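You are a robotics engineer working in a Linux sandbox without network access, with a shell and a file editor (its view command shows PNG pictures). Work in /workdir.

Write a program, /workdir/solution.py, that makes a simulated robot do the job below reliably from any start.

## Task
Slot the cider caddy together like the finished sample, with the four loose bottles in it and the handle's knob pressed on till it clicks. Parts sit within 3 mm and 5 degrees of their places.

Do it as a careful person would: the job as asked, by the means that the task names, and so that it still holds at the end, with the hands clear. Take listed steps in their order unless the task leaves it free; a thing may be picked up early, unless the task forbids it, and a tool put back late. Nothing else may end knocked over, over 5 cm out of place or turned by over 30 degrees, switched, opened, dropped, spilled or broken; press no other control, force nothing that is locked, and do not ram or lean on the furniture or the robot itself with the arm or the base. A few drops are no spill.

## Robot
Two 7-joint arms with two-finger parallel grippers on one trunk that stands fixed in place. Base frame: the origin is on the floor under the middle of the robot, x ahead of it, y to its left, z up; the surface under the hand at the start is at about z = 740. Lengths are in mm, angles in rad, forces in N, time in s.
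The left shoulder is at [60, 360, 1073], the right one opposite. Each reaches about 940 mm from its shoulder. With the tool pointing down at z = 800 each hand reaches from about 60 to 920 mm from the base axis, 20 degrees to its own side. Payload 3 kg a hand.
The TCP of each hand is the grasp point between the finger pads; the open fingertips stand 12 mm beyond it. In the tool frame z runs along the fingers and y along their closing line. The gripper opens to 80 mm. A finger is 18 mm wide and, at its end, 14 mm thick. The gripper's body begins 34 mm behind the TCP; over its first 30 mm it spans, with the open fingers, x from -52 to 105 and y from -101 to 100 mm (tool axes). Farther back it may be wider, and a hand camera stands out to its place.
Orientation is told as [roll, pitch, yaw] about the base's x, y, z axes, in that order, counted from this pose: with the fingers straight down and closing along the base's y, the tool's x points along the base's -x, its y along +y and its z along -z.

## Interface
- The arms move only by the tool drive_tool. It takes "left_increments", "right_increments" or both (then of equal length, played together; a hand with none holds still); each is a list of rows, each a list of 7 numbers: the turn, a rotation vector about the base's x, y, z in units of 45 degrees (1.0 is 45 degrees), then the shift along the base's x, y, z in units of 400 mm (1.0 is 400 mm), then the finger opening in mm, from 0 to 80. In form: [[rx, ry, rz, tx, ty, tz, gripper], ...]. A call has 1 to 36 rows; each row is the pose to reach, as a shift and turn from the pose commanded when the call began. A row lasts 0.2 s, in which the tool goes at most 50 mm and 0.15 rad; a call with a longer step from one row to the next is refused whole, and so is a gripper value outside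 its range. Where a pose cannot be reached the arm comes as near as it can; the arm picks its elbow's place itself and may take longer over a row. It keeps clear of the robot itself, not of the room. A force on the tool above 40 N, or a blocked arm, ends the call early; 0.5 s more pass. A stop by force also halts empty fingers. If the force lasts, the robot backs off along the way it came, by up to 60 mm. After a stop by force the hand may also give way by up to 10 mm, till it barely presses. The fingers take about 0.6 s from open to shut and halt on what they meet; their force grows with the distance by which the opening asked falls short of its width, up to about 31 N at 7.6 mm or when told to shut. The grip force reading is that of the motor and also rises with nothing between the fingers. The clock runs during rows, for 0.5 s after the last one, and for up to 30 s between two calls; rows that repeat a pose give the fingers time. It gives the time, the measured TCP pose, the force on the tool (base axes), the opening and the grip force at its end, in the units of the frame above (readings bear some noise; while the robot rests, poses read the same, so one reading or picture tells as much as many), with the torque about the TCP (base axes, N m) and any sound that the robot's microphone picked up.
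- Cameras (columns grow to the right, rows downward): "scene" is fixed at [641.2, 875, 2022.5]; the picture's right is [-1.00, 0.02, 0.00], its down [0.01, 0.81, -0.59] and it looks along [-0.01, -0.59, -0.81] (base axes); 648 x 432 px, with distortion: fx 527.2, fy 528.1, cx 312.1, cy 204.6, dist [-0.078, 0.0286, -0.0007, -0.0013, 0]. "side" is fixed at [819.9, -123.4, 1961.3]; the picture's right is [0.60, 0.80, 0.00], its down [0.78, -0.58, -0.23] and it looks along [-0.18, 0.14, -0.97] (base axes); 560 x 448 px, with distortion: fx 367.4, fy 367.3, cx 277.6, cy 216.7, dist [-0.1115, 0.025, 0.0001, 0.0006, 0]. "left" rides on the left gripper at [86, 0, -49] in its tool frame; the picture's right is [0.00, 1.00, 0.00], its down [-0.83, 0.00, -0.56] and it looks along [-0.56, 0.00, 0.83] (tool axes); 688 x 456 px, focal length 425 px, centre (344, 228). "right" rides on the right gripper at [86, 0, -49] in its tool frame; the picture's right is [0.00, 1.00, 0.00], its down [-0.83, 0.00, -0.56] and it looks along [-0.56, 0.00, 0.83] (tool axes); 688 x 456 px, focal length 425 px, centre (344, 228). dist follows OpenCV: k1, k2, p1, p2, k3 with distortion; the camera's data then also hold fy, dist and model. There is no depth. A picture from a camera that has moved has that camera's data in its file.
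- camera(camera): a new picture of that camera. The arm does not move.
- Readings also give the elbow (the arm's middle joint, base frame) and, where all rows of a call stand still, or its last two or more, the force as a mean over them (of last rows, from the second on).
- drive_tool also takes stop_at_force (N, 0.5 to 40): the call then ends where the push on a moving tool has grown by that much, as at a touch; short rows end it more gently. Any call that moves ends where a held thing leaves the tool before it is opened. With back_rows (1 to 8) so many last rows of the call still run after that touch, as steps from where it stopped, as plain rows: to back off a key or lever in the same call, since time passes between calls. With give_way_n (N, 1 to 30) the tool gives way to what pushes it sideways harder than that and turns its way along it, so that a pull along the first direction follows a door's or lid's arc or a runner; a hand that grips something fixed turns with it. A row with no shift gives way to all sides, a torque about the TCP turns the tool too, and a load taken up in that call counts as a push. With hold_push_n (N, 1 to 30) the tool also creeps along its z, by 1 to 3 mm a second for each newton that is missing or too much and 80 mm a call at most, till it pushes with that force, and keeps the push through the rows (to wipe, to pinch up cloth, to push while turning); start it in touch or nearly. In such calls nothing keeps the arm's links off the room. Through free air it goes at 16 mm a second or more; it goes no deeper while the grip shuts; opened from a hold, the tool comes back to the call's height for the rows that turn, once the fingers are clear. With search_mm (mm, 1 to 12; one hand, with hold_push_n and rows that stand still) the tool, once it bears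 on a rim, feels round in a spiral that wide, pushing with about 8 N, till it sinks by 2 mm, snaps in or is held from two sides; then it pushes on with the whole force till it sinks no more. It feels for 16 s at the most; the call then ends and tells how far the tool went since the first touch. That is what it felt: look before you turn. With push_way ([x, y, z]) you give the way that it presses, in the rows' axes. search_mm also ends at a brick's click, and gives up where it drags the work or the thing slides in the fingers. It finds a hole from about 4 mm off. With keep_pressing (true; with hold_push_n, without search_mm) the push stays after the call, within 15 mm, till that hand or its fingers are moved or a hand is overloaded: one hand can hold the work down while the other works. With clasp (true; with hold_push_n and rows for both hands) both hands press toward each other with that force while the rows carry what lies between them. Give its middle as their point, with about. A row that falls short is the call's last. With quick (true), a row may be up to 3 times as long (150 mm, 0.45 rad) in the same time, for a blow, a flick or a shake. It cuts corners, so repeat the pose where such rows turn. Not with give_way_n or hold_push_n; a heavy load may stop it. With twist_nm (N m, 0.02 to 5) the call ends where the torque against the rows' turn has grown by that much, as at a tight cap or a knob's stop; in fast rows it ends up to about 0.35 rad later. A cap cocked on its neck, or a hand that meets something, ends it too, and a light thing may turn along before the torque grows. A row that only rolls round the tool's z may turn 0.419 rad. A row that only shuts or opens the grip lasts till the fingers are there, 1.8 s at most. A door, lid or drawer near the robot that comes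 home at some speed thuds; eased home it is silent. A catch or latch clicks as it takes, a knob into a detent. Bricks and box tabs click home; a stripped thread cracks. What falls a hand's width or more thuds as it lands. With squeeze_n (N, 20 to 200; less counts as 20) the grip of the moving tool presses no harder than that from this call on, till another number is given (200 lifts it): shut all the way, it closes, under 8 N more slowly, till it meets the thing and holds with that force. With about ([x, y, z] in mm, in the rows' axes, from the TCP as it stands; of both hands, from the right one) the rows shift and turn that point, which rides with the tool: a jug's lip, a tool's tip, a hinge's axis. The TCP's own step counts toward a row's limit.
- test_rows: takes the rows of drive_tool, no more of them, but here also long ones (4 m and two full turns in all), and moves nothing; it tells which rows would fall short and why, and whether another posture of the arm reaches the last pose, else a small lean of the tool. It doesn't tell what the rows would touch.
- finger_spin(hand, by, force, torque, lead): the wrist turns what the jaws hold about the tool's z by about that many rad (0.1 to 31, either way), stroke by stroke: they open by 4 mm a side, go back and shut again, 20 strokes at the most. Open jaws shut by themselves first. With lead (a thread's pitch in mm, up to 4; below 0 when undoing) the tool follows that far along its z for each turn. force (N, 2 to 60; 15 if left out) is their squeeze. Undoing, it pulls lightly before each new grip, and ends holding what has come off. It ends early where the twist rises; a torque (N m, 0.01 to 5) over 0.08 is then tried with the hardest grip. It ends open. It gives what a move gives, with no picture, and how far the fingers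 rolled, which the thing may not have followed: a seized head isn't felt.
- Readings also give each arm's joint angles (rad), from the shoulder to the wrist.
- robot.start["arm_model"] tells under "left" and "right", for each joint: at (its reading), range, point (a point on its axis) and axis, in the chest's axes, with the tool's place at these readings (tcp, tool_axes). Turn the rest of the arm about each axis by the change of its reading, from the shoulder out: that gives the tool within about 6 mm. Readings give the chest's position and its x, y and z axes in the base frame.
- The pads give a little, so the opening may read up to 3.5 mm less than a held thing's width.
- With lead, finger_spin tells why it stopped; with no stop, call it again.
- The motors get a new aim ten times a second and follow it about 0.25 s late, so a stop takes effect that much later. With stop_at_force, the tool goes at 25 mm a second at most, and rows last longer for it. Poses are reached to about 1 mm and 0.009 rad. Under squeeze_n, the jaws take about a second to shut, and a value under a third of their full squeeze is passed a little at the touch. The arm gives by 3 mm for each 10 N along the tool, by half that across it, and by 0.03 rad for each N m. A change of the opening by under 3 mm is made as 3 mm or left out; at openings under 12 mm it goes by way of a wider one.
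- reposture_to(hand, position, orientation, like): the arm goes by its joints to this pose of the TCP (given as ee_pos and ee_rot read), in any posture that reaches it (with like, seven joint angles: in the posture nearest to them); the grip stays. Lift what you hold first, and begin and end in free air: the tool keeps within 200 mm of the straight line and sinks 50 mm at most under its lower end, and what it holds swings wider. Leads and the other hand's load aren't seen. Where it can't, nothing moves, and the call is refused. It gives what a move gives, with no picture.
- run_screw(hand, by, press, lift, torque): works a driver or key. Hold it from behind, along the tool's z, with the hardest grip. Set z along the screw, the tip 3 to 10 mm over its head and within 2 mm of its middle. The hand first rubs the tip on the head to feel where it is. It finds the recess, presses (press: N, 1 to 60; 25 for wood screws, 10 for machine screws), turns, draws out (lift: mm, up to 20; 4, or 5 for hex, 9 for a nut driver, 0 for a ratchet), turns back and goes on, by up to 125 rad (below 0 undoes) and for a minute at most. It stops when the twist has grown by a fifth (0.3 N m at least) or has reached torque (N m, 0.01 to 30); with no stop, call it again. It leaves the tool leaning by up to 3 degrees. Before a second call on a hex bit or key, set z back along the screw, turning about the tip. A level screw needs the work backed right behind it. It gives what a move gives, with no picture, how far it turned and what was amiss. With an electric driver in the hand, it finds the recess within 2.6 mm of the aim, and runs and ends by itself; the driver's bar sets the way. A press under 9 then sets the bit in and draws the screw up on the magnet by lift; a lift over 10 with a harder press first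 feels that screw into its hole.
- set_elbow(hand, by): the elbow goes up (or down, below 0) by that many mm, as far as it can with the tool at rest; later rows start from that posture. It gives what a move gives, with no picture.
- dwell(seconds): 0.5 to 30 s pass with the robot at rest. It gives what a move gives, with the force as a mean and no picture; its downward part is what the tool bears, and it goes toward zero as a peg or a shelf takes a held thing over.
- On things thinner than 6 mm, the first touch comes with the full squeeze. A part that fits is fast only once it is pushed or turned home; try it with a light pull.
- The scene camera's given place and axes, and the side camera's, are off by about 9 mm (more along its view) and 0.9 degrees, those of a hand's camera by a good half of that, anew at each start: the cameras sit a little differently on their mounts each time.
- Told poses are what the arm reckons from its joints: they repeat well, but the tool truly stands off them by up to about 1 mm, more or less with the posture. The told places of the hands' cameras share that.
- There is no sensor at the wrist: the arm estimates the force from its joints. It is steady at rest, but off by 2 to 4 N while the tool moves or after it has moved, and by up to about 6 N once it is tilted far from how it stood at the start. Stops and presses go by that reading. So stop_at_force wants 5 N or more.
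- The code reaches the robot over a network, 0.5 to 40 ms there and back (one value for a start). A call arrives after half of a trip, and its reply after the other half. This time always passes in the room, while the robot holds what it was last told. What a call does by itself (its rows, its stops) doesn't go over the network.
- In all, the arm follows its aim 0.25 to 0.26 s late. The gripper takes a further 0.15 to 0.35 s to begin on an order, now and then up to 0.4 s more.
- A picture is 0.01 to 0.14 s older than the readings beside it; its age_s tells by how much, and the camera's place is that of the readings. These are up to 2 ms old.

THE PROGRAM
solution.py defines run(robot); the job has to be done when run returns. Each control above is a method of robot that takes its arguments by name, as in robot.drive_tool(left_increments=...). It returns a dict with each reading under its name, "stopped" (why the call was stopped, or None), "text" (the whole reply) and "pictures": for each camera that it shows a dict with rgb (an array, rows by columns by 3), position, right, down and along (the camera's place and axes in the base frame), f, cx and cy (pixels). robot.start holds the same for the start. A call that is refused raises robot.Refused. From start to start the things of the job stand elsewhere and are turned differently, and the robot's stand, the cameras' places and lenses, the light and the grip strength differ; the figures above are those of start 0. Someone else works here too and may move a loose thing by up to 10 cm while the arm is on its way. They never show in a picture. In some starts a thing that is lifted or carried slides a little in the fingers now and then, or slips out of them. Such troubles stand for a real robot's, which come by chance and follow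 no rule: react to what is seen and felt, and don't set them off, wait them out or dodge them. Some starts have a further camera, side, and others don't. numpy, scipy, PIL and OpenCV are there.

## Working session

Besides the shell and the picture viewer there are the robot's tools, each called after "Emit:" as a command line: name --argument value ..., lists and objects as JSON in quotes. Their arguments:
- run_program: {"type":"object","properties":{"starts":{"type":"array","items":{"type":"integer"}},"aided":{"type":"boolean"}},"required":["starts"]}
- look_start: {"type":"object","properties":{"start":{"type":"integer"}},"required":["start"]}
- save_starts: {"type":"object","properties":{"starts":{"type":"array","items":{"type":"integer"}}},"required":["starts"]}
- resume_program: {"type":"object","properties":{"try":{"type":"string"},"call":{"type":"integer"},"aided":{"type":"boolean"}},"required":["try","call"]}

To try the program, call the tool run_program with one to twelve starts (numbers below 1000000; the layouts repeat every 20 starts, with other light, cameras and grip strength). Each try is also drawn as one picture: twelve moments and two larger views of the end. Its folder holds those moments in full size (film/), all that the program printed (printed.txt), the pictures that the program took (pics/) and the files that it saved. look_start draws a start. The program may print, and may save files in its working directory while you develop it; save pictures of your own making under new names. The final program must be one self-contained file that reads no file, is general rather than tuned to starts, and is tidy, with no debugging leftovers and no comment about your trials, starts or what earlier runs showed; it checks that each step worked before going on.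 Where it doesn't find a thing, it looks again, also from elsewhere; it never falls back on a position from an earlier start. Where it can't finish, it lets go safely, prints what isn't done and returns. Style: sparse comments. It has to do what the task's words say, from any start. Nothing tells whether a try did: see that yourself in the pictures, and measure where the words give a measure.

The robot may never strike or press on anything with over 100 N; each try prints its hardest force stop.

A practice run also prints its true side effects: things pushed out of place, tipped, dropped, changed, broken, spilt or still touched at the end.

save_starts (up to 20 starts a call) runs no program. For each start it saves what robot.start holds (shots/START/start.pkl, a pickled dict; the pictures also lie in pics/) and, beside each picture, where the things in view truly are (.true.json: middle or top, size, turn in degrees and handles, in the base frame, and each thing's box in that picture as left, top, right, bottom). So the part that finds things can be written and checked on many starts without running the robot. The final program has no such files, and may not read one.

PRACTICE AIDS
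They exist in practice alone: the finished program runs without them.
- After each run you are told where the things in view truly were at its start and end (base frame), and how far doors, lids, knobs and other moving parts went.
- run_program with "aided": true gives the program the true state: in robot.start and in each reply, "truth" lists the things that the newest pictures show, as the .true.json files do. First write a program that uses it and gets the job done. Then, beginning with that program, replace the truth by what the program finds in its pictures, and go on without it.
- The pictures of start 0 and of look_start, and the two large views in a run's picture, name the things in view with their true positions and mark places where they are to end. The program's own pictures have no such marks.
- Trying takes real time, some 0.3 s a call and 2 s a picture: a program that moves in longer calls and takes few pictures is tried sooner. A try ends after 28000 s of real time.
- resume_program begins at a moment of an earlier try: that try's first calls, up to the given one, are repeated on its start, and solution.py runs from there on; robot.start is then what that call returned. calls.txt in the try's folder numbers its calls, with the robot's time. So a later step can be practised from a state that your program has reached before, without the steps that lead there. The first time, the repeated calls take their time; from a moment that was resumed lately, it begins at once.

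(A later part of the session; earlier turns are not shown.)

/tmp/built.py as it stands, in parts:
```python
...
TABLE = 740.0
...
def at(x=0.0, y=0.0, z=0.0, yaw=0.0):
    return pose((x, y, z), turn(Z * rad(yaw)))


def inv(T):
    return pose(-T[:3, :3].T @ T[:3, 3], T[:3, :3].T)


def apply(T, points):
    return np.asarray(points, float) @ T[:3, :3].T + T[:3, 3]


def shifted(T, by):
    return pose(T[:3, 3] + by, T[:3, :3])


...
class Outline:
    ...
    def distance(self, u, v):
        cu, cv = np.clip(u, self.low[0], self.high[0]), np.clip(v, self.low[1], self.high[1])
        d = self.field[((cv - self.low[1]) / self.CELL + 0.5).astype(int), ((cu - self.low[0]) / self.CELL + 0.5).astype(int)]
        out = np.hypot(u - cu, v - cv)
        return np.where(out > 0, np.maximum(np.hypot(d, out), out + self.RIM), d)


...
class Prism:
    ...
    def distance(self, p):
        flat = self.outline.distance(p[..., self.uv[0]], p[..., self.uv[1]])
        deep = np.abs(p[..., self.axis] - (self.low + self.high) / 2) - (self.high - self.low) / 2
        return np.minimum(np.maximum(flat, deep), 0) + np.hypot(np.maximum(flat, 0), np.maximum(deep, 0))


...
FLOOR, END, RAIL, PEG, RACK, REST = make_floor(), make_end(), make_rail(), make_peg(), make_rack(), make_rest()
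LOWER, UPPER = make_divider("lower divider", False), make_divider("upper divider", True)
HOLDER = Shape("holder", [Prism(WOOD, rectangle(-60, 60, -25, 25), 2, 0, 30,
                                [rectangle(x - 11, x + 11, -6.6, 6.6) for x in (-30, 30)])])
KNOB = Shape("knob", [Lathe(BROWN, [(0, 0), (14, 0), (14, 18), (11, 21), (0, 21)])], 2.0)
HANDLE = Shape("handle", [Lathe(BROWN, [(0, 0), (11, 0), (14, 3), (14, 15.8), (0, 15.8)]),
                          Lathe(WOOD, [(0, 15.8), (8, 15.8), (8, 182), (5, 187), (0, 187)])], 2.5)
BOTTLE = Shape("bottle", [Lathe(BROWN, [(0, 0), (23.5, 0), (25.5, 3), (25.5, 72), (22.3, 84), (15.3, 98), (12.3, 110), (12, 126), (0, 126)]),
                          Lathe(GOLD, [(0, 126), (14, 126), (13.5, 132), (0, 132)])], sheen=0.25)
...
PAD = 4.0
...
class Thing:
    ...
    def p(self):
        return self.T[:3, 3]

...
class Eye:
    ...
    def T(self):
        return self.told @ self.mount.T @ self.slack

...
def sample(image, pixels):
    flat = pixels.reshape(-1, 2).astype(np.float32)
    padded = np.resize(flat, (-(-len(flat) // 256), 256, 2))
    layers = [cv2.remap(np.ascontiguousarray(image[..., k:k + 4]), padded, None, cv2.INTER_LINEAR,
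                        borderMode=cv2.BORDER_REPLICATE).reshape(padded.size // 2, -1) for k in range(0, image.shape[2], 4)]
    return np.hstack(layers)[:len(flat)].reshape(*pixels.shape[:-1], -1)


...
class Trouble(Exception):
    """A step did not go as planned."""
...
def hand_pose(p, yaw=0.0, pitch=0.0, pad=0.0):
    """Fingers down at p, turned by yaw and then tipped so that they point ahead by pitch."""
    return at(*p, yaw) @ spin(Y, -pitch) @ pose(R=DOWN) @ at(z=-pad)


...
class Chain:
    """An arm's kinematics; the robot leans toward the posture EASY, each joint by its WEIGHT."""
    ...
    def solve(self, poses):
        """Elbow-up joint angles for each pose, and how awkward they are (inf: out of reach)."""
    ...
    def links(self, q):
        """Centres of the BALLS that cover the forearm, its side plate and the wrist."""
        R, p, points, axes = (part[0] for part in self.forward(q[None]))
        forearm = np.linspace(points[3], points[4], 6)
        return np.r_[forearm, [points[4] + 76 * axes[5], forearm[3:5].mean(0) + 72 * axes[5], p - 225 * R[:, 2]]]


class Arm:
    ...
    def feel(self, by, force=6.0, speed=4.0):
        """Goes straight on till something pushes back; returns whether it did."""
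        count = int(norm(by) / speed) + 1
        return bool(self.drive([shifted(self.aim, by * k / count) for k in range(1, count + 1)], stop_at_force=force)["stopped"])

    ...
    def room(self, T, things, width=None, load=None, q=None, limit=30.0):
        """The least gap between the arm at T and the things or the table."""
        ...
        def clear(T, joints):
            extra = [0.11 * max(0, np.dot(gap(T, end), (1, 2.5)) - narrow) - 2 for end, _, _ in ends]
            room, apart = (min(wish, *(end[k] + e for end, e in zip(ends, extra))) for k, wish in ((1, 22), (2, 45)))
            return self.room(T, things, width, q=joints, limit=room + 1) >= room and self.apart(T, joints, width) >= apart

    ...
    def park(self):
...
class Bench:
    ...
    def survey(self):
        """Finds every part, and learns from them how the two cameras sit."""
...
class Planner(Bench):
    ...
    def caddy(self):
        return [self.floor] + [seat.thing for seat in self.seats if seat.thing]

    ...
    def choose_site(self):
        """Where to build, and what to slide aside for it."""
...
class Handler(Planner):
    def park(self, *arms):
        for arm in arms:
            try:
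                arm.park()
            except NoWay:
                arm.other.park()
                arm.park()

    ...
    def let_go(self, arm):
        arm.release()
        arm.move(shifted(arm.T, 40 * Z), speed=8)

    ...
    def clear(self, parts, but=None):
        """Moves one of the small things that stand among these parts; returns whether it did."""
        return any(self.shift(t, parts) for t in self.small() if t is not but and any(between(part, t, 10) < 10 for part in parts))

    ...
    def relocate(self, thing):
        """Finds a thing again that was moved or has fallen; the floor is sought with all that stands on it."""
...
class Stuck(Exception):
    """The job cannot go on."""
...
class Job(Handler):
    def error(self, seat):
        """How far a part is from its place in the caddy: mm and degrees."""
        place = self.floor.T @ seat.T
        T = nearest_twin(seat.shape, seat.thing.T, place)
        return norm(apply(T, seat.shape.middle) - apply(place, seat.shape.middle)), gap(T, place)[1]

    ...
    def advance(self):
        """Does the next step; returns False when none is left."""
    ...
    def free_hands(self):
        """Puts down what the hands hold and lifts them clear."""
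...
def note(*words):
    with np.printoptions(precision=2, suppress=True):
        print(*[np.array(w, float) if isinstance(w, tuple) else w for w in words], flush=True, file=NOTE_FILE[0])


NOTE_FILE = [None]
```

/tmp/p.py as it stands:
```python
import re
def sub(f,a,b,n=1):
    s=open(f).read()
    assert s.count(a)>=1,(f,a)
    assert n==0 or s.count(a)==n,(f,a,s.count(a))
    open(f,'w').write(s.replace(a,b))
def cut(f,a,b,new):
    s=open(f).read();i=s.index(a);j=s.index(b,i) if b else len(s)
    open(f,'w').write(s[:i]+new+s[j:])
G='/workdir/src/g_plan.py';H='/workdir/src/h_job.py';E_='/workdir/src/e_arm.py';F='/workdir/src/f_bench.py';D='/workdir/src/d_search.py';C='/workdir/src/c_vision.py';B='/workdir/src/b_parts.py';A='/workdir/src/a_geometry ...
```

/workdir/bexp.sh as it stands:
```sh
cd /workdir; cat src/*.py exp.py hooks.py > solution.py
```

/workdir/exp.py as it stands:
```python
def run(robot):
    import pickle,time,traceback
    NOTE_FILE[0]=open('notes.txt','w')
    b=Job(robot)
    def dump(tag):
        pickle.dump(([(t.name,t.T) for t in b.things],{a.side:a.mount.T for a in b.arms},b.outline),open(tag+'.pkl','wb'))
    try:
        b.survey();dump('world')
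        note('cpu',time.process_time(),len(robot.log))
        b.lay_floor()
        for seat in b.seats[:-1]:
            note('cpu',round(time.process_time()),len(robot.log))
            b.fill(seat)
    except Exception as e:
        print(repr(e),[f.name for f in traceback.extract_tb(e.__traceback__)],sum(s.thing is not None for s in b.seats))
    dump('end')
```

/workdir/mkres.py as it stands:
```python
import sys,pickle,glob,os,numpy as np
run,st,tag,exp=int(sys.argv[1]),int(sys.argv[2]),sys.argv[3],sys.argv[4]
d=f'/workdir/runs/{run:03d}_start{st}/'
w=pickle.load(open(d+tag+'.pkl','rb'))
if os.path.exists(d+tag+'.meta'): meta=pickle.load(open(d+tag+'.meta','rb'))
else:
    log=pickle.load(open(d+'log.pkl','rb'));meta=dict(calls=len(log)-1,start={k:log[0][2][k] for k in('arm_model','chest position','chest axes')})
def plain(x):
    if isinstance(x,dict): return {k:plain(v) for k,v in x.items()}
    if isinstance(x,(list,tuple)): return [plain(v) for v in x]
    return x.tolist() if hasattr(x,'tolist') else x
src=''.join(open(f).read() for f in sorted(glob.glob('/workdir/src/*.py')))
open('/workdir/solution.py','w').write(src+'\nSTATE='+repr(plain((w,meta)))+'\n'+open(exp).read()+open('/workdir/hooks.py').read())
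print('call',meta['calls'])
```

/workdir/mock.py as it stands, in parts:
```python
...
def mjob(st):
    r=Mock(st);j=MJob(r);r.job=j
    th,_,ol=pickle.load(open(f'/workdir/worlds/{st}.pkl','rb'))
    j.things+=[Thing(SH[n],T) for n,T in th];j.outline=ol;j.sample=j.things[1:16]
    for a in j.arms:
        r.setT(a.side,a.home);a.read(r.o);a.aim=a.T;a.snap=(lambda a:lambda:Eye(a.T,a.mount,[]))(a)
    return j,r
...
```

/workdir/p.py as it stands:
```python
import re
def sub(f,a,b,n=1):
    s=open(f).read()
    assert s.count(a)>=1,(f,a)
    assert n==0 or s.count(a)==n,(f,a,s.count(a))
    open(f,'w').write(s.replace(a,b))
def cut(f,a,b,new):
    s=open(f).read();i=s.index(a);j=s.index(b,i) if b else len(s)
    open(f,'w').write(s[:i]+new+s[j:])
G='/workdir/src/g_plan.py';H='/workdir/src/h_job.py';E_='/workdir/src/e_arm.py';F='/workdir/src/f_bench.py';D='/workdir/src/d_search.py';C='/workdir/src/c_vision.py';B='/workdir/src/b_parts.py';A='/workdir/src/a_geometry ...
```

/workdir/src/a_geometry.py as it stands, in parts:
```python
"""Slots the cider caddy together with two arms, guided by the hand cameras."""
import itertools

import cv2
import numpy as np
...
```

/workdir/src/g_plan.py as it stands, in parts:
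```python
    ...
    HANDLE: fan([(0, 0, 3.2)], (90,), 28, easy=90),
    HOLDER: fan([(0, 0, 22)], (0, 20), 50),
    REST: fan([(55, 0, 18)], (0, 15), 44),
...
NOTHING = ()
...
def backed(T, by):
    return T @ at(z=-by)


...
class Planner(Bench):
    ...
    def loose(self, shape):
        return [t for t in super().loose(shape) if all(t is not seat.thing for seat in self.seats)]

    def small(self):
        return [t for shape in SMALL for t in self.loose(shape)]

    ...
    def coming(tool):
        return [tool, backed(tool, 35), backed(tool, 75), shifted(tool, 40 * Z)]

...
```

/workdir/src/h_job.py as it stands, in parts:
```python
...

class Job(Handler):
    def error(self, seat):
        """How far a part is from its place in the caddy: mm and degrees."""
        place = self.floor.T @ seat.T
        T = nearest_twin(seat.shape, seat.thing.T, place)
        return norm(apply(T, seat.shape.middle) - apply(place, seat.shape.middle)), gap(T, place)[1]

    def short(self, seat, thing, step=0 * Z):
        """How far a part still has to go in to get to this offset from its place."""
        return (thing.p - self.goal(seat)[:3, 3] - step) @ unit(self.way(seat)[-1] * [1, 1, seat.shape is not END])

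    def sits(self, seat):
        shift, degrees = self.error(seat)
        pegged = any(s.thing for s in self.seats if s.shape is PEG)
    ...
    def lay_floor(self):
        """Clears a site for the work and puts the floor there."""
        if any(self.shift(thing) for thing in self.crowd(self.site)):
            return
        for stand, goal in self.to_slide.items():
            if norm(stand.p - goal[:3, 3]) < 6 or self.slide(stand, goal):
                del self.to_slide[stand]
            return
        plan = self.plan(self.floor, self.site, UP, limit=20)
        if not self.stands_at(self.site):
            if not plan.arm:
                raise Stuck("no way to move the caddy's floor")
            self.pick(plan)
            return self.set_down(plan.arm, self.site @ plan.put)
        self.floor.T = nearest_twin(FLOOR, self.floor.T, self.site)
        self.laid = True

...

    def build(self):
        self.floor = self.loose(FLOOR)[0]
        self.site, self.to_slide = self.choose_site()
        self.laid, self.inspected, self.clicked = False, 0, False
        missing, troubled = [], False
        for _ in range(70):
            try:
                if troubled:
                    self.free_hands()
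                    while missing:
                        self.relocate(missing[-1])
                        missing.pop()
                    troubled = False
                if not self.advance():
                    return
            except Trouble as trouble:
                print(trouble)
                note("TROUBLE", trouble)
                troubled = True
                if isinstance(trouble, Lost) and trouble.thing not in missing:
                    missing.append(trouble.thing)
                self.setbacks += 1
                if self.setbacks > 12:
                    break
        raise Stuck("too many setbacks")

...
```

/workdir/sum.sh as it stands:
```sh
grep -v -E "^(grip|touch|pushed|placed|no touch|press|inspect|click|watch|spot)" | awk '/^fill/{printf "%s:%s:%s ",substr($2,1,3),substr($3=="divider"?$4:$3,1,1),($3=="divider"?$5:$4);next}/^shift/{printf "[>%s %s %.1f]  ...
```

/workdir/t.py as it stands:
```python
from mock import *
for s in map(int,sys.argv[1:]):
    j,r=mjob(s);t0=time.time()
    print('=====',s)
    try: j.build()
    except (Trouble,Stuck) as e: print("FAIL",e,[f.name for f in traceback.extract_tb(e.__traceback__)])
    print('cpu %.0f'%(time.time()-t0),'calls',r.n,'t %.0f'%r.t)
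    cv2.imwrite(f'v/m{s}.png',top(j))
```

```bash
cd /workdir; cat > t2c.py <<'E'
from mock import *
j,r=mjob(17);j.floor=j.loose(FLOOR)[0];thing=j.loose(LOWER)[0];arm=j.left
things=[t for t in j.things if t is not thing and t not in j.small()]
for t in j.sample[-2:]+j.sample[1:3]: print(t.name,apply(inv(thing.T),t.middle))
for yaw in (0,180):
 for x in (14,22,30,38,46,54):
  row=[]
  for pitch in (-8,0,5,10,15,22):
    tool=thing.T@hand_pose((x,0,49),0,pitch,PAD)@at(yaw=yaw);P=j.coming(tool)+[backed(tool,55),shifted(tool,70*Z),shifted(tool,100*Z)];q,aw=arm.chain.solve(P)
    a=min(arm.room(T,j.sample,30,NOTHING,None,30) for T in P);b=min((t.distance(arm.chain.links(qq))-Chain.BALLS).min() for qq in q for t in things)
    row.append('%4.1f %3.0f %4.0f'%(aw.max(),a,max(b,-99)))
  print(yaw,x,' | '.join(row))
E
python3 t2c.py; sed -i 's/HOLDER: fan(\[(0, 0, 22)\], (0, 20), 50)/HOLDER: fan([(0, 0, 22), (48, 0, 22)], (0, 20, 35), 50)/' src/g_plan.py
sed -i 's/|inspect|click/|inspect|click|site cost/' sum.sh
(python3 t.py 13 2 3 4 5 6 7 8 2>&1| sh sum.sh) > /tmp/o1 2>&1 & (python3 t.py 10 11 12 14 16 18 19 2>&1| sh sum.sh) > /tmp/o2 2>&1; wait; cat /tmp/o1 /tmp/o2 | grep -v -i -E "gimbal|getattr"
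```

```text
handle [ -37.87 -186.63  172.91]
knob [ -79.02 -262.83  173.42]
end [  -3.42 -123.36   93.63]
end [ -71.19 -248.85   94.48]
0 14  inf   0  -13 |  1.6  -1   -4 |  0.8  -2   -6 |  0.2  -2   -9 |  0.0  -2  -11 |  0.0  -4  -10
0 22  inf   4  -52 |  2.0   0   -4 |  1.1  -2   -6 |  0.5  -2   -9 |  0.1  -2  -12 |  0.0  -2  -14
0 30  inf   8  -50 |  2.5   4   -4 |  1.5  -1   -6 |  0.8  -2   -9 |  0.3  -2  -12 |  0.0  -2  -15
0 38  inf  12  -52 |  inf   8   -4 |  2.0   2   -7 |  1.2  -1  -10 |  0.6  -2  -13 |  0.1  -2  -16
0 46  inf  16  -51 |  inf  12  -25 |  2.5   6   -7 |  1.6   0  -10 |  0.9  -2  -13 |  0.3  -2  -17
0 54  inf  20  -15 |  inf  16  -56 |  inf  10   -7 |  2.0   4  -10 |  1.3  -1  -14 |  0.6  -2  -18
180 14  inf   0  -17 |  1.8  -1   -4 |  1.1  -2   -5 |  0.5  -2   -6 |  0.1  -2   -7 |  0.0  -3   -7
180 22  inf   4  -32 |  2.2   0   -4 |  1.4  -2   -5 |  0.8  -2   -7 |  0.3  -2   -8 |  0.0  -2   -8
180 30  inf   7  -33 |  2.7   4   -4 |  1.8  -1   -5 |  1.1  -2   -7 |  0.6  -2   -8 |  0.1  -2   -9
180 38  inf   7  -55 |  inf   7   -4 |  2.2   2   -6 |  1.4  -1   -8 |  0.9  -2   -9 |  0.3  -2  -10
180 46  inf   9  -28 |  inf   7  -29 |  2.7   6   -6 |  1.8   0   -8 |  1.2  -2  -10 |  0.6  -2  -11
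180 54  inf  13  -45 |  inf   7  -53 |  inf   7   -6 |  2.2   4   -9 |  1.5  -1  -11 |  0.8  -2  -13
Still running in the background as job /tmp/bash_jobs.1000/162a63dfdd01 (pid 4363).
```

```bash
cat /tmp/o1 /tmp/o2 | grep -v -i -E "gimbal|getattr"
```

```text
#13 rehearsal [622.  24. 740.] 50.0 [0.   0.85 3.59 4.69 0.5  0.67 5.25 5.5  2.15 2.04 1.04 1.38 1.34 0.8  5.52 3.52]
[>peg r 1.2] (nw) slide holder [  0. -36.   0.] 3.3077754097086
cpu 67 calls 390 t 835

#2 rehearsal [638.  32. 740.] 82.0 [0.   0.92 3.52 4.13 1.09 0.65 3.72 5.19 2.18 2.85 0.75 0.83 1.01 1.07 4.91 3.36]
[>peg l 1.3] low:l:3.5 upp:r:4.1 end:l:1.1 end:r:0.7 [>bottle l 1.4] (nw) [>bottle l 0.9] peg:l:5.4 peg:r:7.2 rai:r:2.5 rai:l:2.9 bot:l:1.3 bot:l:1.7 bot:r:1.2 bot:r:1.2 han:l:4.9 kno:r:4.4 cpu 57 calls 379 t 790

#3 rehearsal [622.  -8. 740.] 74.0 [0.   0.7  3.44 3.53 0.54 0.56 3.78 4.45 2.07 2.71 0.94 1.41 0.89 1.33 4.87 3.44]
[>peg l 1.1] low:l:3.4 upp:r:3.5 end:l:0.5 end:r:0.6 peg:l:3.7 peg:r:6.9 rai:r:2.4 rai:l:2.7 bot:l:1.3 bot:l:1.1 bot:r:1.1 bot:r:0.9 han:l:4.9 kno:r:3.9 cpu 62 calls 346 t 732

#4 rehearsal [558.  64. 740.] 58.00000000000001 [0.   0.67 4.13 3.97 0.53 0.7  4.13 2.03 2.39 3.92 0.98 1.35 0.83 1.39 5.53 3.45]
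[>peg r 2.1] low:l:4.1 upp:r:4.0 end:l:0.5 end:r:0.7 peg:l:3.9 rai:r:2.3 rai:l:2.7 peg:l:5.9 bot:l:1.2 bot:l:1.2 bot:r:1.1 bot:r:1.5 han:l:5.5 kno:r:5.2 cpu 75 calls 355 t 768

#5 rehearsal [590. -56. 740.] 82.0 [0.   0.55 3.91 3.91 0.5  0.56 6.11 4.15 2.07 2.1  1.2  0.84 1.   1.14 4.83 3.15]
[>bottle r 1.6] low:l:3.9 upp:r:3.9 end:l:0.5 end:r:0.6 [>peg r 3.3] peg:l:7.0 peg:r:6.7 rai:l:2.4 rai:r:2.4 bot:l:1.2 bot:l:1.3 bot:r:1.2 bot:r:1.2 han:l:4.8 kno:r:3.5 cpu 69 calls 367 t 777

#6 rehearsal [614.  88. 740.] 74.0 [0.   0.6  6.23 4.06 0.53 0.63 4.48 2.15 2.34 4.11 0.79 0.96 0.91 1.48 5.21 3.43]
[>peg r 1.2] (nw) low:l:6.2 upp:r:4.1 end:l:0.5 end:r:0.6 peg:r:4.4 rai:r:2.4 rai:l:2.6 [>peg r 1.3] peg:l:4.9 bot:l:1.0 bot:l:1.3 bot:r:1.1 bot:l:2.0 han:l:5.2 kno:r:4.4 cpu 75 calls 363 t 765

#7 rehearsal [558. -40. 740.] 98.0 [0.   0.8  4.49 3.93 0.6  0.55 5.92 3.84 2.13 2.2  0.86 1.11 0.96 1.25 5.77 2.56]
[>peg r 2.4] [>knob r 7.7] low:l:4.5 upp:r:3.9 end:l:0.6 end:r:0.6 [>peg l 5.4] [>peg l 2.2] [>peg l 2.2] [>peg l 2.2] [>peg l 2.2] [>peg l 2.2] [>peg l 2.2] [>peg l 2.2] [>peg l 2.2] [>peg l 2.2] [>peg l 2.2] [>peg l 2.2] [>peg l 2.2] [>peg l 2.2] [>peg l 2.2] [>peg l 2.2] [>peg l 2.2] [>peg l 2.2] [>peg l 2.2] [>peg l 2.2] [>peg l 2.2] [>peg l 2.2] [>peg l 2.2] [>peg l 2.2] [>peg l 2.2] [>peg l 2.2] [>peg l 2.2] [>
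cpu 404 calls 1188 t 2083

#8 rehearsal [662.  80. 740.] 90.0 [0.   0.84 3.74 4.02 0.74 0.59 4.49 4.66 2.14 3.36 0.9  0.97 0.93 1.66 4.12 3.13]
low:l:3.7 upp:r:4.0 end:l:0.7 end:r:0.6 [>peg l 1.6] peg:l:4.0 [>bottle r 0.9] rai:r:2.5 rai:l:3.4 FAIL no way to bring the peg to its place ['<module>', 'build', 'advance']
cpu 87 calls 188 t 376

#10 rehearsal [590. -40. 740.] 82.0 [0.   0.7  4.4  4.25 0.51 0.67 4.28 4.18 2.17 2.47 0.94 0.84 0.97 0.89 4.9  3.26]
[>peg l 3.6] low:l:4.4 upp:r:4.3 end:l:0.5 end:r:0.7 [>bottle l 1.0] peg:l:5.1 [>peg r 5.6] peg:r:4.4 rai:l:2.4 rai:r:2.8 bot:l:1.1 bot:l:1.2 bot:r:1.2 bot:r:1.1 han:l:4.9 kno:r:4.2 cpu 66 calls 383 t 809

#11 rehearsal [582.  64. 740.] 82.0 [0.   0.72 3.49 3.84 0.59 0.53 3.71 5.58 2.13 2.33 1.21 0.92 1.05 1.6  5.27 3.16]
cpu 67 calls 386 t 811

#12 rehearsal [622.   8. 740.] 74.0 [0.   0.88 3.67 3.88 0.57 0.56 3.74 5.89 2.13 2.56 1.06 1.28 1.34 1.23 5.23 3.19]
low:l:3.7 upp:r:3.9 end:l:0.6 end:r:0.6 peg:l:3.6 [>bottle r 1.4] peg:r:7.8 rai:r:2.4 rai:l:2.6 bot:l:1.3 bot:r:1.9 bot:l:2.6 bot:l:2.1 han:l:5.2 kno:r:3.5 cpu 66 calls 348 t 725

#14 rehearsal [590.  32. 740.] 90.0 [0.   0.61 3.46 3.93 0.57 0.55 4.03 5.01 2.12 2.28 0.93 0.71 0.81 0.89 6.17 2.68]
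[>knob r 5.5] (nw) low:l:3.5 upp:r:3.9 end:l:0.6 end:r:0.6 peg:l:3.6 peg:r:4.5 rai:r:2.4 rai:l:2.5 bot:l:1.2 bot:l:1.7 bot:r:1.0 bot:r:1.2 han:l:6.2 kno:r:3.6 cpu 64 calls 343 t 721

#16 rehearsal [654. -16. 740.] 106.0 [0.   0.83 3.86 3.41 0.65 0.73 5.52 4.13 2.16 3.1  0.92 0.83 0.95 1.   4.99 2.49]
[>peg r 1.4] (nw) low:l:3.9 upp:r:3.4 end:l:0.6 end:r:0.7 [>peg r 2.0] peg:l:7.9 peg:r:5.0 rai:r:2.4 rai:l:2.5 bot:l:1.1 bot:l:1.0 bot:r:1.3 bot:r:1.4 han:l:5.0 kno:r:3.5 cpu 64 calls 359 t 740

#18 rehearsal [598.  64. 740.] 82.0 [0.   0.82 3.14 3.86 0.42 0.62 7.36 2.13 2.21 3.85 0.94 0.93 0.9  1.   5.7  3.09]
rehearsal [582.  96. 740.] 90.0 [0.   0.75 3.07 3.9  0.45 0.66 3.71 4.93 2.1  2.63 0.87 0.85 0.96 1.08 5.74 3.14]
[>peg r 1.5] (nw) [>knob r 4.6] (nw) low:l:3.1 upp:r:3.9 end:l:0.5 end:r:0.7 [>peg r 2.4] peg:l:4.8 peg:r:6.8 rai:l:2.4 rai:r:2.6 bot:l:1.0 bot:l:1.0 bot:r:1.2 bot:r:1.2 han:l:5.7 kno:r:3.7 cpu 76 calls 379 t 797

#19 rehearsal [590. 136. 740.] 98.0 [0.   0.59 5.81 4.28 0.76 0.59 4.05 4.53 2.29 4.13 1.11 0.92 0.93 0.96 4.68 3.34]
low:l:5.8 upp:r:4.3 end:l:0.8 end:r:0.6 peg:l:3.5 peg:r:4.2 rai:r:2.5 rai:l:2.5 bot:l:1.4 bot:l:1.8 bot:r:1.1 bot:r:1.2 han:l:4.7 kno:r:3.9 cpu 60 calls 330 t 692
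```

```bash
cd /workdir; cat > q.py <<'E'
from p import *
cut(H,'    def build(self):',None,'''    def recover(self, missing):
        self.free_hands()
        while missing:
            self.relocate(missing[-1])
            missing.pop()

    def build(self):
        missing, troubled, setbacks = [], False, 0
        for _ in range(70):
            try:
                if troubled:
                    self.recover(missing)
                    troubled = False
                if not self.advance():
                    return
            except Trouble as trouble:
                print(f"Setback: {trouble}")
                note("TROUBLE", trouble)
                troubled, setbacks = True, setbacks + 1
                if isinstance(trouble, Lost) and trouble.thing not in missing:
                    missing.append(trouble.thing)
                if setbacks > 12:
                    break
        raise Stuck("too many setbacks")

    def withdraw(self):
        """Lets go of what is still held, on whatever lies below, and takes both hands clear."""
        with suppress(Trouble, Stuck):
            self.free_hands()
        for arm in self.arms:
            with suppress(Trouble):
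                if arm.held:
                    arm.feel(Z * (TABLE - arm.T[2, 3]), 6)
                    self.let_go(arm)
        for arm in self.arms:
            with suppress(Trouble):
                self.park(arm)

    def report(self):
        for seat in self.seats:
            if not seat.thing:
                print(f"Not done: a {seat.shape.name} is not in the caddy.")
            elif np.any(np.array(self.error(seat)) > (3, 5)):
                print(f"Not done: a {seat.shape.name} sits %.1f mm and %.1f degrees off its place." % self.error(seat))
        print("The knob clicked home." if self.clicked else "Not done: the knob has not clicked home.")


def run(robot):
    job = Job(robot)
    try:
        job.survey()
        job.build()
    except (Trouble, Stuck) as reason:
        print(f"Cannot go on: {reason}.")
    job.withdraw()
    job.report()
''')
sub(A,'import itertools\n','import itertools\nfrom contextlib import suppress\n')
sub(H,'''class Job(Handler):
''','''class Job(Handler):
    def __init__(self, robot):
        super().__init__(robot)
        self.to_slide, self.laid, self.inspected, self.clicked = {}, False, 0, False

''')
sub(H,'''        """Clears a site for the work and puts the floor there."""
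''','''        """Clears a site for the work and puts the floor there."""
        if self.site is None:
            self.floor = self.loose(FLOOR)[0]
            self.site, self.to_slide = self.choose_site()
''')
E
python3 q.py
cat > hooks.py <<'E'


import pickle as _pk, time as _time, traceback as _tb
class _Log:
    def __init__(s,r): s._r=r; s.start=r.start; s.Refused=r.Refused; s.log=[('start',{},s._slim(r.start))]; s.pics=0
    def _slim(s,o): return {k:(v if k!='pictures' else {c:{a:b for a,b in p.items() if a!='rgb'} for c,p in v.items()}) for k,v in o.items()}
    def __getattr__(s,n):
        def f(**k):
            try: o=getattr(s._r,n)(**k)
            except s.Refused as e:
                s.log.append((n,dict(k,why=str(e)),None)); raise
            s.log.append((n,k,s._slim(o)))
            if n=='camera': s.pics+=1
            elif n!='test_rows':
                ex=[(x+' '+str(o[x]))[:150] for x in o if not x.startswith(('left_','right_','chest')) and 'joints allow' not in x and x not in('stopped','text','time_s','truth','pictures','arm_model') and 'changed by as much' not in str(o[x])]
                if ex: note('  REPLY',len(s.log)-1,ex)
            return o
        return f
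_SH={s.name:s for s in (FLOOR,END,RAIL,PEG,RACK,REST,LOWER,UPPER,HOLDER,KNOB,HANDLE,BOTTLE)}
def dump(b,tag):
    r=b.left.robot;ix=lambda t:None if t is None else b.things.index(t)
    _pk.dump(([(t.name,t.T) for t in b.things],{a.side:a.mount.T for a in b.arms},b.outline),open(tag+'.pkl','wb'))
    _pk.dump(dict(calls=len(r.log)-1+_BASE[0],start={k:r.start[k] for k in('arm_model','chest position','chest axes')},site=b.site,laid=b.laid,inspected=b.inspected,
        slide=[(ix(t),T) for t,T in b.to_slide.items()],seats=[ix(s.thing) for s in b.seats],sample=[ix(t) for t in b.sample],
        arms=[(a.aim,a.opening,a.T,a.width,a.q) for a in b.arms]),open(tag+'.meta','wb'))
_BASE=[0]
def restore(robot,state):
    (th,ms,ol),meta=state;_BASE[0]=meta['calls']
    robot.start={**meta['start'],**{k:v for k,v in robot.start.items() if k!='arm_model'}}
    for h in('left','right'): robot.start.setdefault(h+'_ee_pos',[0,0,0]);robot.start.setdefault(h+'_ee_rot',[0,0,0]);robot.start.setdefault(h+'_force',[0,0,0]);robot.start.setdefault(h+'_width',0);robot.start.setdefault(h+'_joint angles',[0]*7)
    b=Job(robot);b.things+=[Thing(_SH[n],np.array(T)) for n,T in th];b.outline=np.array(ol,np.float32);b.sample=[b.things[k] for k in meta['sample']]
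    for a,(aim,op,T,w,q) in zip(b.arms,meta['arms']): a.mount.T=np.array(ms[a.side]);a.opening=op;a.aim=np.array(aim);a.T=np.array(T);a.width=w;a.q=np.array(q)
    b.floor=b.things[0];b.site=None if meta['site'] is None else np.array(meta['site']);b.laid=meta['laid'];b.inspected=meta['inspected']
    b.to_slide={b.things[k]:np.array(T) for k,T in meta['slide']}
    for s,k in zip(b.seats,meta['seats']): s.thing=None if k is None else b.things[k]
    return b
_advance=Job.advance;_STEP=[0]
def _adv(b):
    r=b.left.robot;_STEP[0]+=1
    if not (b.left.held or b.right.held): dump(b,'s%02d'%_STEP[0])
    note('--- step',_STEP[0],'call',len(r.log)-1+_BASE[0],'pic',r.pics,'cpu',round(_time.process_time()))
    return _advance(b)
Job.advance=_adv
_init=Trouble.__init__
def _tinit(s,*a):
    Exception.__init__(s,*a);note('  raise',*a,[f.name for f in _tb.extract_stack()[-7:-1]])
Trouble.__init__=_tinit
_run=run
def run(robot):
    r=_Log(robot);NOTE_FILE[0]=open('notes.txt','w')
    try: _run(r)
    except Exception: print(_tb.format_exc()[-900:])
    finally: _pk.dump(r.log,open('log.pkl','wb'))
E
cat > er.py <<'E'
def run(robot):
    job = restore(robot,STATE)
    try:
        job.build()
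    except (Trouble, Stuck) as reason:
        print(f"Cannot go on: {reason}.")
    job.withdraw()
    job.report()
E
echo > exp.py; sh bexp.sh; python3 -c "import solution" && echo ok
(python3 t.py 7 2>&1 | head -150 > /tmp/o7; python3 t.py 8 > /tmp/o8 2>&1) > /dev/null 2>&1 &
```

```text
ok
```

Emit:
run_program --starts '[14,1]' --aided true

```text
start 14: the program ran to its end; ended at 801 s after 497 calls; force stops 0; side effects: none; picture: runs/015_start14/film.png
truly, at the start (base frame, mm): caddy floor middle [625.0, 47.0, 754.0], turned -29.0 degrees; caddy divider middle [686.0, 272.0, 778.0], turned 7.0 degrees; caddy divider middle [729.0, -190.0, 778.0], turned 1.0 degrees; caddy end middle [673.0, 381.0, 849.0], turned 7.0 degrees; locking peg middle [431.0, -152.0, 766.0], turned 114.0 degrees; caddy rail middle [679.0, 327.0, 773.0], turned 7.0 degrees; caddy end middle [732.0, -300.0, 849.0], turned 1.0 degrees; locking peg middle [615.0, -436.0, 766.0], turned -129.0 degrees; caddy rail middle [731.0, -245.0, 773.0], turned 1.0 degrees; pear cider bottle middle [510.0, 438.0, 806.0], turned 126.0 degrees; pear cider bottle middle [864.0, 366.0, 806.0], turned -76.0 degrees; pear cider bottle middle [581.0, -319.0, 806.0], turned -13.0 degrees; pear cider bottle middle [513.0, -414.0, 806.0], turned 143.0 degrees; caddy handle middle [460.0, 270.0, 764.0], turned 14.0 degrees; handle knob middle [719.0, -121.0, 751.0], turned -138.0 degrees; handle rest middle [461.0, 269.0, 752.0], turned -76.0 degrees
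truly, at the end (base frame, mm): caddy floor middle [590.0, 32.0, 754.0], turned -89.0 degrees; caddy divider middle [591.0, 33.0, 798.0], turned -89.0 degrees; caddy divider middle [591.0, 33.0, 798.0], turned 1.0 degrees; caddy end middle [589.0, 105.0, 841.0], turned 1.0 degrees; locking peg middle [460.0, 44.0, 750.0], turned -173.0 degrees; caddy rail middle [658.0, 34.0, 815.0], turned -89.0 degrees; caddy end middle [591.0, -40.0, 841.0], turned 1.0 degrees; locking peg middle [589.0, 122.0, 770.0], turned -179.0 degrees; caddy rail middle [520.0, 32.0, 815.0], turned 91.0 degrees; pear cider bottle middle [510.0, 438.0, 806.0], turned 126.0 degrees; pear cider bottle middle [864.0, 366.0, 806.0], turned -76.0 degrees; pear cider bottle middle [581.0, -319.0, 806.0], turned -13.0 degrees; pear cider bottle middle [513.0, -414.0, 806.0], turned 143.0 degrees; caddy handle middle [460.0, 270.0, 764.0], turned 14.0 degrees; handle knob middle [782.0, -463.0, 754.0], turned -145.0 degrees
Setback: the knob slipped out of the fingers
Setback: no clear way for the left arm
Setback: the peg slipped out of the fingers
Cannot go on: no way to bring the peg to its place.
Not done: a peg is not in the caddy.
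Not done: a bottle is not in the caddy.
Not done: a bottle is not in the caddy.
Not done: a bottle is not in the caddy.
Not done: a bottle is not in the caddy.
Not done: a handle is not in the caddy.
Not done: a knob is not in the caddy.
Not done: the knob has not clicked home.

start 1: the program ran to its end; ended at 1906 s after 1333 calls; force stops 0; side effects: none; picture: runs/015_start1/film.png
truly, at the start (base frame, mm): caddy floor middle [689.0, 175.0, 754.0], turned -91.0 degrees; caddy divider middle [722.0, 349.0, 778.0], turned -27.0 degrees; caddy divider middle [656.0, -102.0, 778.0], turned 14.0 degrees; caddy end middle [772.0, 447.0, 849.0], turned -27.0 degrees; locking peg middle [652.0, -305.0, 766.0], turned 25.0 degrees; caddy rail middle [747.0, 398.0, 773.0], turned -27.0 degrees; caddy end middle [682.0, -208.0, 849.0], turned 14.0 degrees; locking peg middle [646.0, 23.0, 766.0], turned -97.0 degrees; caddy rail middle [669.0, -155.0, 773.0], turned 14.0 degrees; pear cider bottle middle [809.0, 587.0, 806.0], turned 87.0 degrees; pear cider bottle middle [716.0, 594.0, 806.0], turned 49.0 degrees; pear cider bottle middle [732.0, -361.0, 806.0], turned -143.0 degrees; pear cider bottle middle [812.0, -73.0, 806.0], turned -110.0 degrees; caddy handle middle [482.0, 370.0, 764.0], turned 20.0 degrees; handle knob middle [451.0, 88.0, 751.0], turned -176.0 degrees; grooved holder middle [669.0, -155.0, 754.0], turned -76.0 degrees
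truly, at the end (base frame, mm): caddy floor middle [648.0, 410.0, 754.0], turned -71.0 degrees; caddy divider middle [648.0, 411.0, 798.0], turned -71.0 degrees; caddy divider middle [648.0, 411.0, 798.0], turned 22.0 degrees; caddy end middle [624.0, 479.0, 841.0], turned 19.0 degrees; locking peg middle [677.0, 325.0, 770.0], turned 19.0 degrees; caddy rail middle [712.0, 433.0, 815.0], turned -71.0 degrees; caddy end middle [671.0, 342.0, 841.0], turned 19.0 degrees; locking peg middle [619.0, 495.0, 770.0], turned 19.0 degrees; caddy rail middle [582.0, 387.0, 815.0], turned 109.0 degrees; pear cider bottle middle [689.0, 391.0, 834.0], turned -57.0 degrees; pear cider bottle middle [602.0, 435.0, 834.0], turned -55.0 degrees; pear cider bottle middle [625.0, 369.0, 834.0], turned -45.0 degrees; pear cider bottle middle [666.0, 460.0, 834.0], turned 8.0 degrees; caddy handle middle [634.0, 440.0, 914.0], turned 52.0 degrees; handle knob middle [565.0, 508.0, 751.0], turned -56.0 degrees; handle rest middle [483.0, 370.0, 752.0], turned -71.0 degrees
Setback: the handle does not go in
Setback: the handle slipped out of the fingers
Setback: the floor is not where it was
Setback: the left arm was stopped: out of reach
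Setback: the left arm was stopped: out of reach
Setback: the left arm was stopped: out of reach
Setback: the left arm was stopped: out of reach
Setback: the handle is not where it was
Cannot go on: the handle cannot be found.
Not done: a lower divider sits 3.7 mm and 0.7 degrees off its place.
Not done: a bottle sits 4.9 mm and 1.4 degrees off its place.
Not done: a bottle sits 5.8 mm and 0.7 degrees off its place.
Not done: a bottle sits 3.3 mm and 0.4 degrees off its place.
Not done: a handle is not in the caddy.
Not done: a knob is not in the caddy.
Not done: the knob has not clicked home.
```

```bash
cd /workdir; cut -c1-260 runs/015_start14/notes.txt | grep -v "^watch" | head -120
```

```text
--- step 1 call 90 pic 24 cpu 33
site cost -1.1193272699422028 []
rehearsal [590.  32. 740.] 90.0 [0.   0.6  3.46 3.8  0.58 0.56 4.03 5.01 2.14 2.28 0.93 0.71 0.81 0.89
 6.15 2.68]
shift knob [ 732. -428.  740.] -8.948006623170587 right 5.660779754744629
spot knob [ 0.96 50.  ] [-0.09  0.42 -0.06 -0.   -0.01  0.  ]
spot knob [ 0.98 54.  ] [ 0.31  0.    0.13 -0.   -0.    0.01]
grip knob 26.6 [ 0.03 -0.27 -0.01  0.   -0.    0.  ]
  REPLY 102 ['right hand out of reach, approached as far as the arm can row 1']
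  REPLY 104 ['heard thud', 'stopped in row 35 (right hand) the held thing left the tool; the commanded pose is now the measured one']
  raise the knob slipped out of the fingers ['set_down', 'travel', 'move', 'drive', 'call', '__init__']
TROUBLE the knob slipped out of the fingers
  REPLY 106 ['right hand out of reach, approached as far as the arm can row 1']
relocate knob 0.6411764705882353 [[   0.88    0.01    0.47  778.25]
 [   0.47   -0.02   -0.88 -454.78]
 [   0.      1.     -0.02  753.83]
 [   0.      0.      0.      1.  ]]
--- step 2 call 115 pic 29 cpu 53
spot floor [  0.8 138. ] [-0.53 -0.97 -0.18  0.   -0.    0.  ]
spot floor [  0.83 117.  ] [ 0.13  0.1  -0.38  0.   -0.01  0.  ]
grip floor 43.8 [ 0.59  0.84 -0.2   0.   -0.    0.01]
spot floor [  0.8 377. ] [-0.03 -0.5   0.62 -0.01  0.   -0.  ]
--- step 3 call 141 pic 35 cpu 55
--- step 4 call 141 pic 35 cpu 55
fill lower divider left 3.5 [-21.   0.  53.] [ 0.  0. -1.]
spot lower divider [  1. 134.] [-0.23  0.01  0.04  0.    0.    0.  ]
spot lower divider [  0.96 105.  ] [ 0.28 -0.02  0.1   0.   -0.   -0.  ]
grip lower divider 8.0 [-0.1  -0.19  0.24 -0.   -0.   -0.  ]
pushed False [0.  0.3 4.1] 0.5477614301191372
placed lower divider [0.85 0.21] [ 0.07 -0.46  0.67  0.11  0.04  0.18]
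--- step 5 call 171 pic 45 cpu 59
fill upper divider right 3.8 [42.  0. 53.] [ 0.  0. -1.]
spot upper divider [ 0.99 72.  ] [ 0.47  0.39  0.14  0.   -0.   -0.  ]
spot upper divider [ 0.99 76.  ] [ 0.19 -0.88  0.08 -0.01  0.    0.  ]
grip upper divider 8.0 [-0.2  -0.14  0.45 -0.   -0.   -0.01]
pushed False [ 0.3 -0.4  1.1] 0.12241159248475163
placed upper divider [0.71 0.2 ] [-0.65 -0.3   0.25 -0.2   0.03  0.02]
--- step 6 call 206 pic 57 cpu 64
fill end left 0.6 [  0.   0. 198.] [ 0.  0. -1.]
spot end [ 1. 80.] [-0.35 -1.17 -0.18 -0.   -0.   -0.  ]
spot end [ 1. 88.] [ 0.44 -0.18 -0.29 -0.   -0.   -0.  ]
grip end 11.9 [-0.3   0.01 -0.21 -0.    0.    0.  ]
touch [589.47 159.99 739.45] [-0.3  1.1  2. ]
pushed False [-1.3  2.4 -1.2] 0.7068659792078987
placed end [0.56 0.37] [ 0.01 -0.85 -0.36 -0.24 -0.05  0.28]
--- step 7 call 243 pic 69 cpu 67
fill end right 0.6 [  0.   0. 198.] [ 0.  0. -1.]
spot end [  1. 102.] [-0.37 -0.74 -0.14 -0.   -0.   -0.  ]
spot end [ 1. 96.] [0.71 1.08 0.03 0.   0.   0.01]
grip end 11.9 [-0.03  0.95  0.23 -0.01 -0.   -0.  ]
touch [591.68 -95.85 739.83] [-1.3 -1.1 -0.1]
pushed False [-0.6 -0.8 -0.9] 0.032640924425180816
placed end [0.54 0.16] [ 0.28  0.28 -0.3   0.13  0.09 -0.03]
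--- step 8 call 282 pic 81 cpu 70
fill peg left 4.7 [ 0.    9.56 46.82] [-0.   -0.89 -0.45]
spot peg [ 0.97 92.  ] [ 0.88  0.48 -0.42 -0.01  0.   -0.01]
spot peg [ 0.98 92.  ] [-0.1   0.13 -0.41  0.    0.   -0.01]
grip peg 25.2 [-0.17 -0.35  0.61 -0.   -0.    0.  ]
  REPLY 305 ['left hand out of reach, approached as far as the arm can row 1']
  REPLY 312 ['left hand out of reach, approached as far as the arm can row 1']
  raise no clear way for the left arm ['run', 'build', '_adv', 'advance', 'fill', 'travel']
TROUBLE no clear way for the left arm
  REPLY 314 ['heard thud', 'stopped in row 21 (left hand) the held thing left the tool; the commanded pose is now the measured one']
  raise the peg slipped out of the fingers ['set_down', 'travel', 'move', 'drive', 'call', '__init__']
TROUBLE the peg slipped out of the fingers
relocate peg 0.8766666666666667 [[  0.99  -0.01   0.11 456.72]
 [  0.11  -0.    -0.99  69.4 ]
 [  0.01   1.    -0.   750.62]
 [  0.     0.     0.     1.  ]]
--- step 9 call 324 pic 86 cpu 79
shift peg [444. -68. 740.] 80.0 right 1.8049355962757163
spot peg [ 1. 92.] [ 0.35  0.74  0.33  0.   -0.   -0.  ]
spot peg [ 0.99 92.  ] [-0.12 -0.01  0.58  0.   -0.    0.  ]
grip peg 25.9 [-0.3   0.01  0.14 -0.   -0.    0.  ]
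spot peg [  0.84 180.  ] [ 0.39 -0.55  0.31  0.    0.   -0.01]
--- step 10 call 348 pic 92 cpu 86
fill peg left 5.7 [ 0.    9.56 46.82] [-0.   -0.89 -0.45]
spot peg [ 1. 92.] [-0.76  1.22 -0.54 -0.01  0.    0.01]
spot peg [ 1. 92.] [ 0.03  0.11 -0.58  0.    0.   -0.  ]
grip peg 25.2 [-0.83 -0.92 -0.16  0.    0.   -0.  ]
pushed True [1.2 1.2 1.3] 23.096353606617836
caught 1
pushed True [ 1.  -0.6  1.2] 23.1441916360981
caught 1
pushed True [ 0.9 -0.5  2.8] 23.192291714111498
caught 1
pushed False [0.3 0.  4.8] 0.3504471866106052
placed peg [1.06 1.23] [ 0.3  -0.09  0.85  1.13 -0.31  0.36]
--- step 11 call 422 pic 118 cpu 95
fill rail right 2.0 [-18.44   0.    47.96] [-0.14  0.   -0.99]
spot rail [  0.97 134.  ] [-0.02  0.02 -0.04 -0.    0.    0.  ]
spot rail [  0.96 100.  ] [0.46 0.2  0.13 0.   0.   0.  ]
grip rail 7.3 [-0.17  0.19 -0.06 -0.01  0.01  0.  ]
pushed False [-3.3 -2.9  5.8] 0.9248582211208043
placed rail [1.32 0.81] [-0.32  1.6   0.02  0.73 -0.05 -0.34]
--- step 12 call 457 pic 128 cpu 110
fill rail left 2.2 [-36.96   0.    45.86] [-0.26  0.   -0.97]
spot rail [  1. 118.] [ 0.24 -0.66  0.08  0.   -0.    0.  ]
spot rail [ 0.96 78.  ] [0.1  0.69 0.15 0.01 0.   0.  ]
grip rail 7.3 [ 0.14  0.08 -0.12 -0.    0.   -0.  ]
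pushed True [-1.5  0.6  2.5] 0.26971009175595106
placed rail [0.96 0.35] [ 0.44  0.74  0.09 -0.31 -0.15 -0.02]
--- step 13 call 492 pic 138 cpu 124
```

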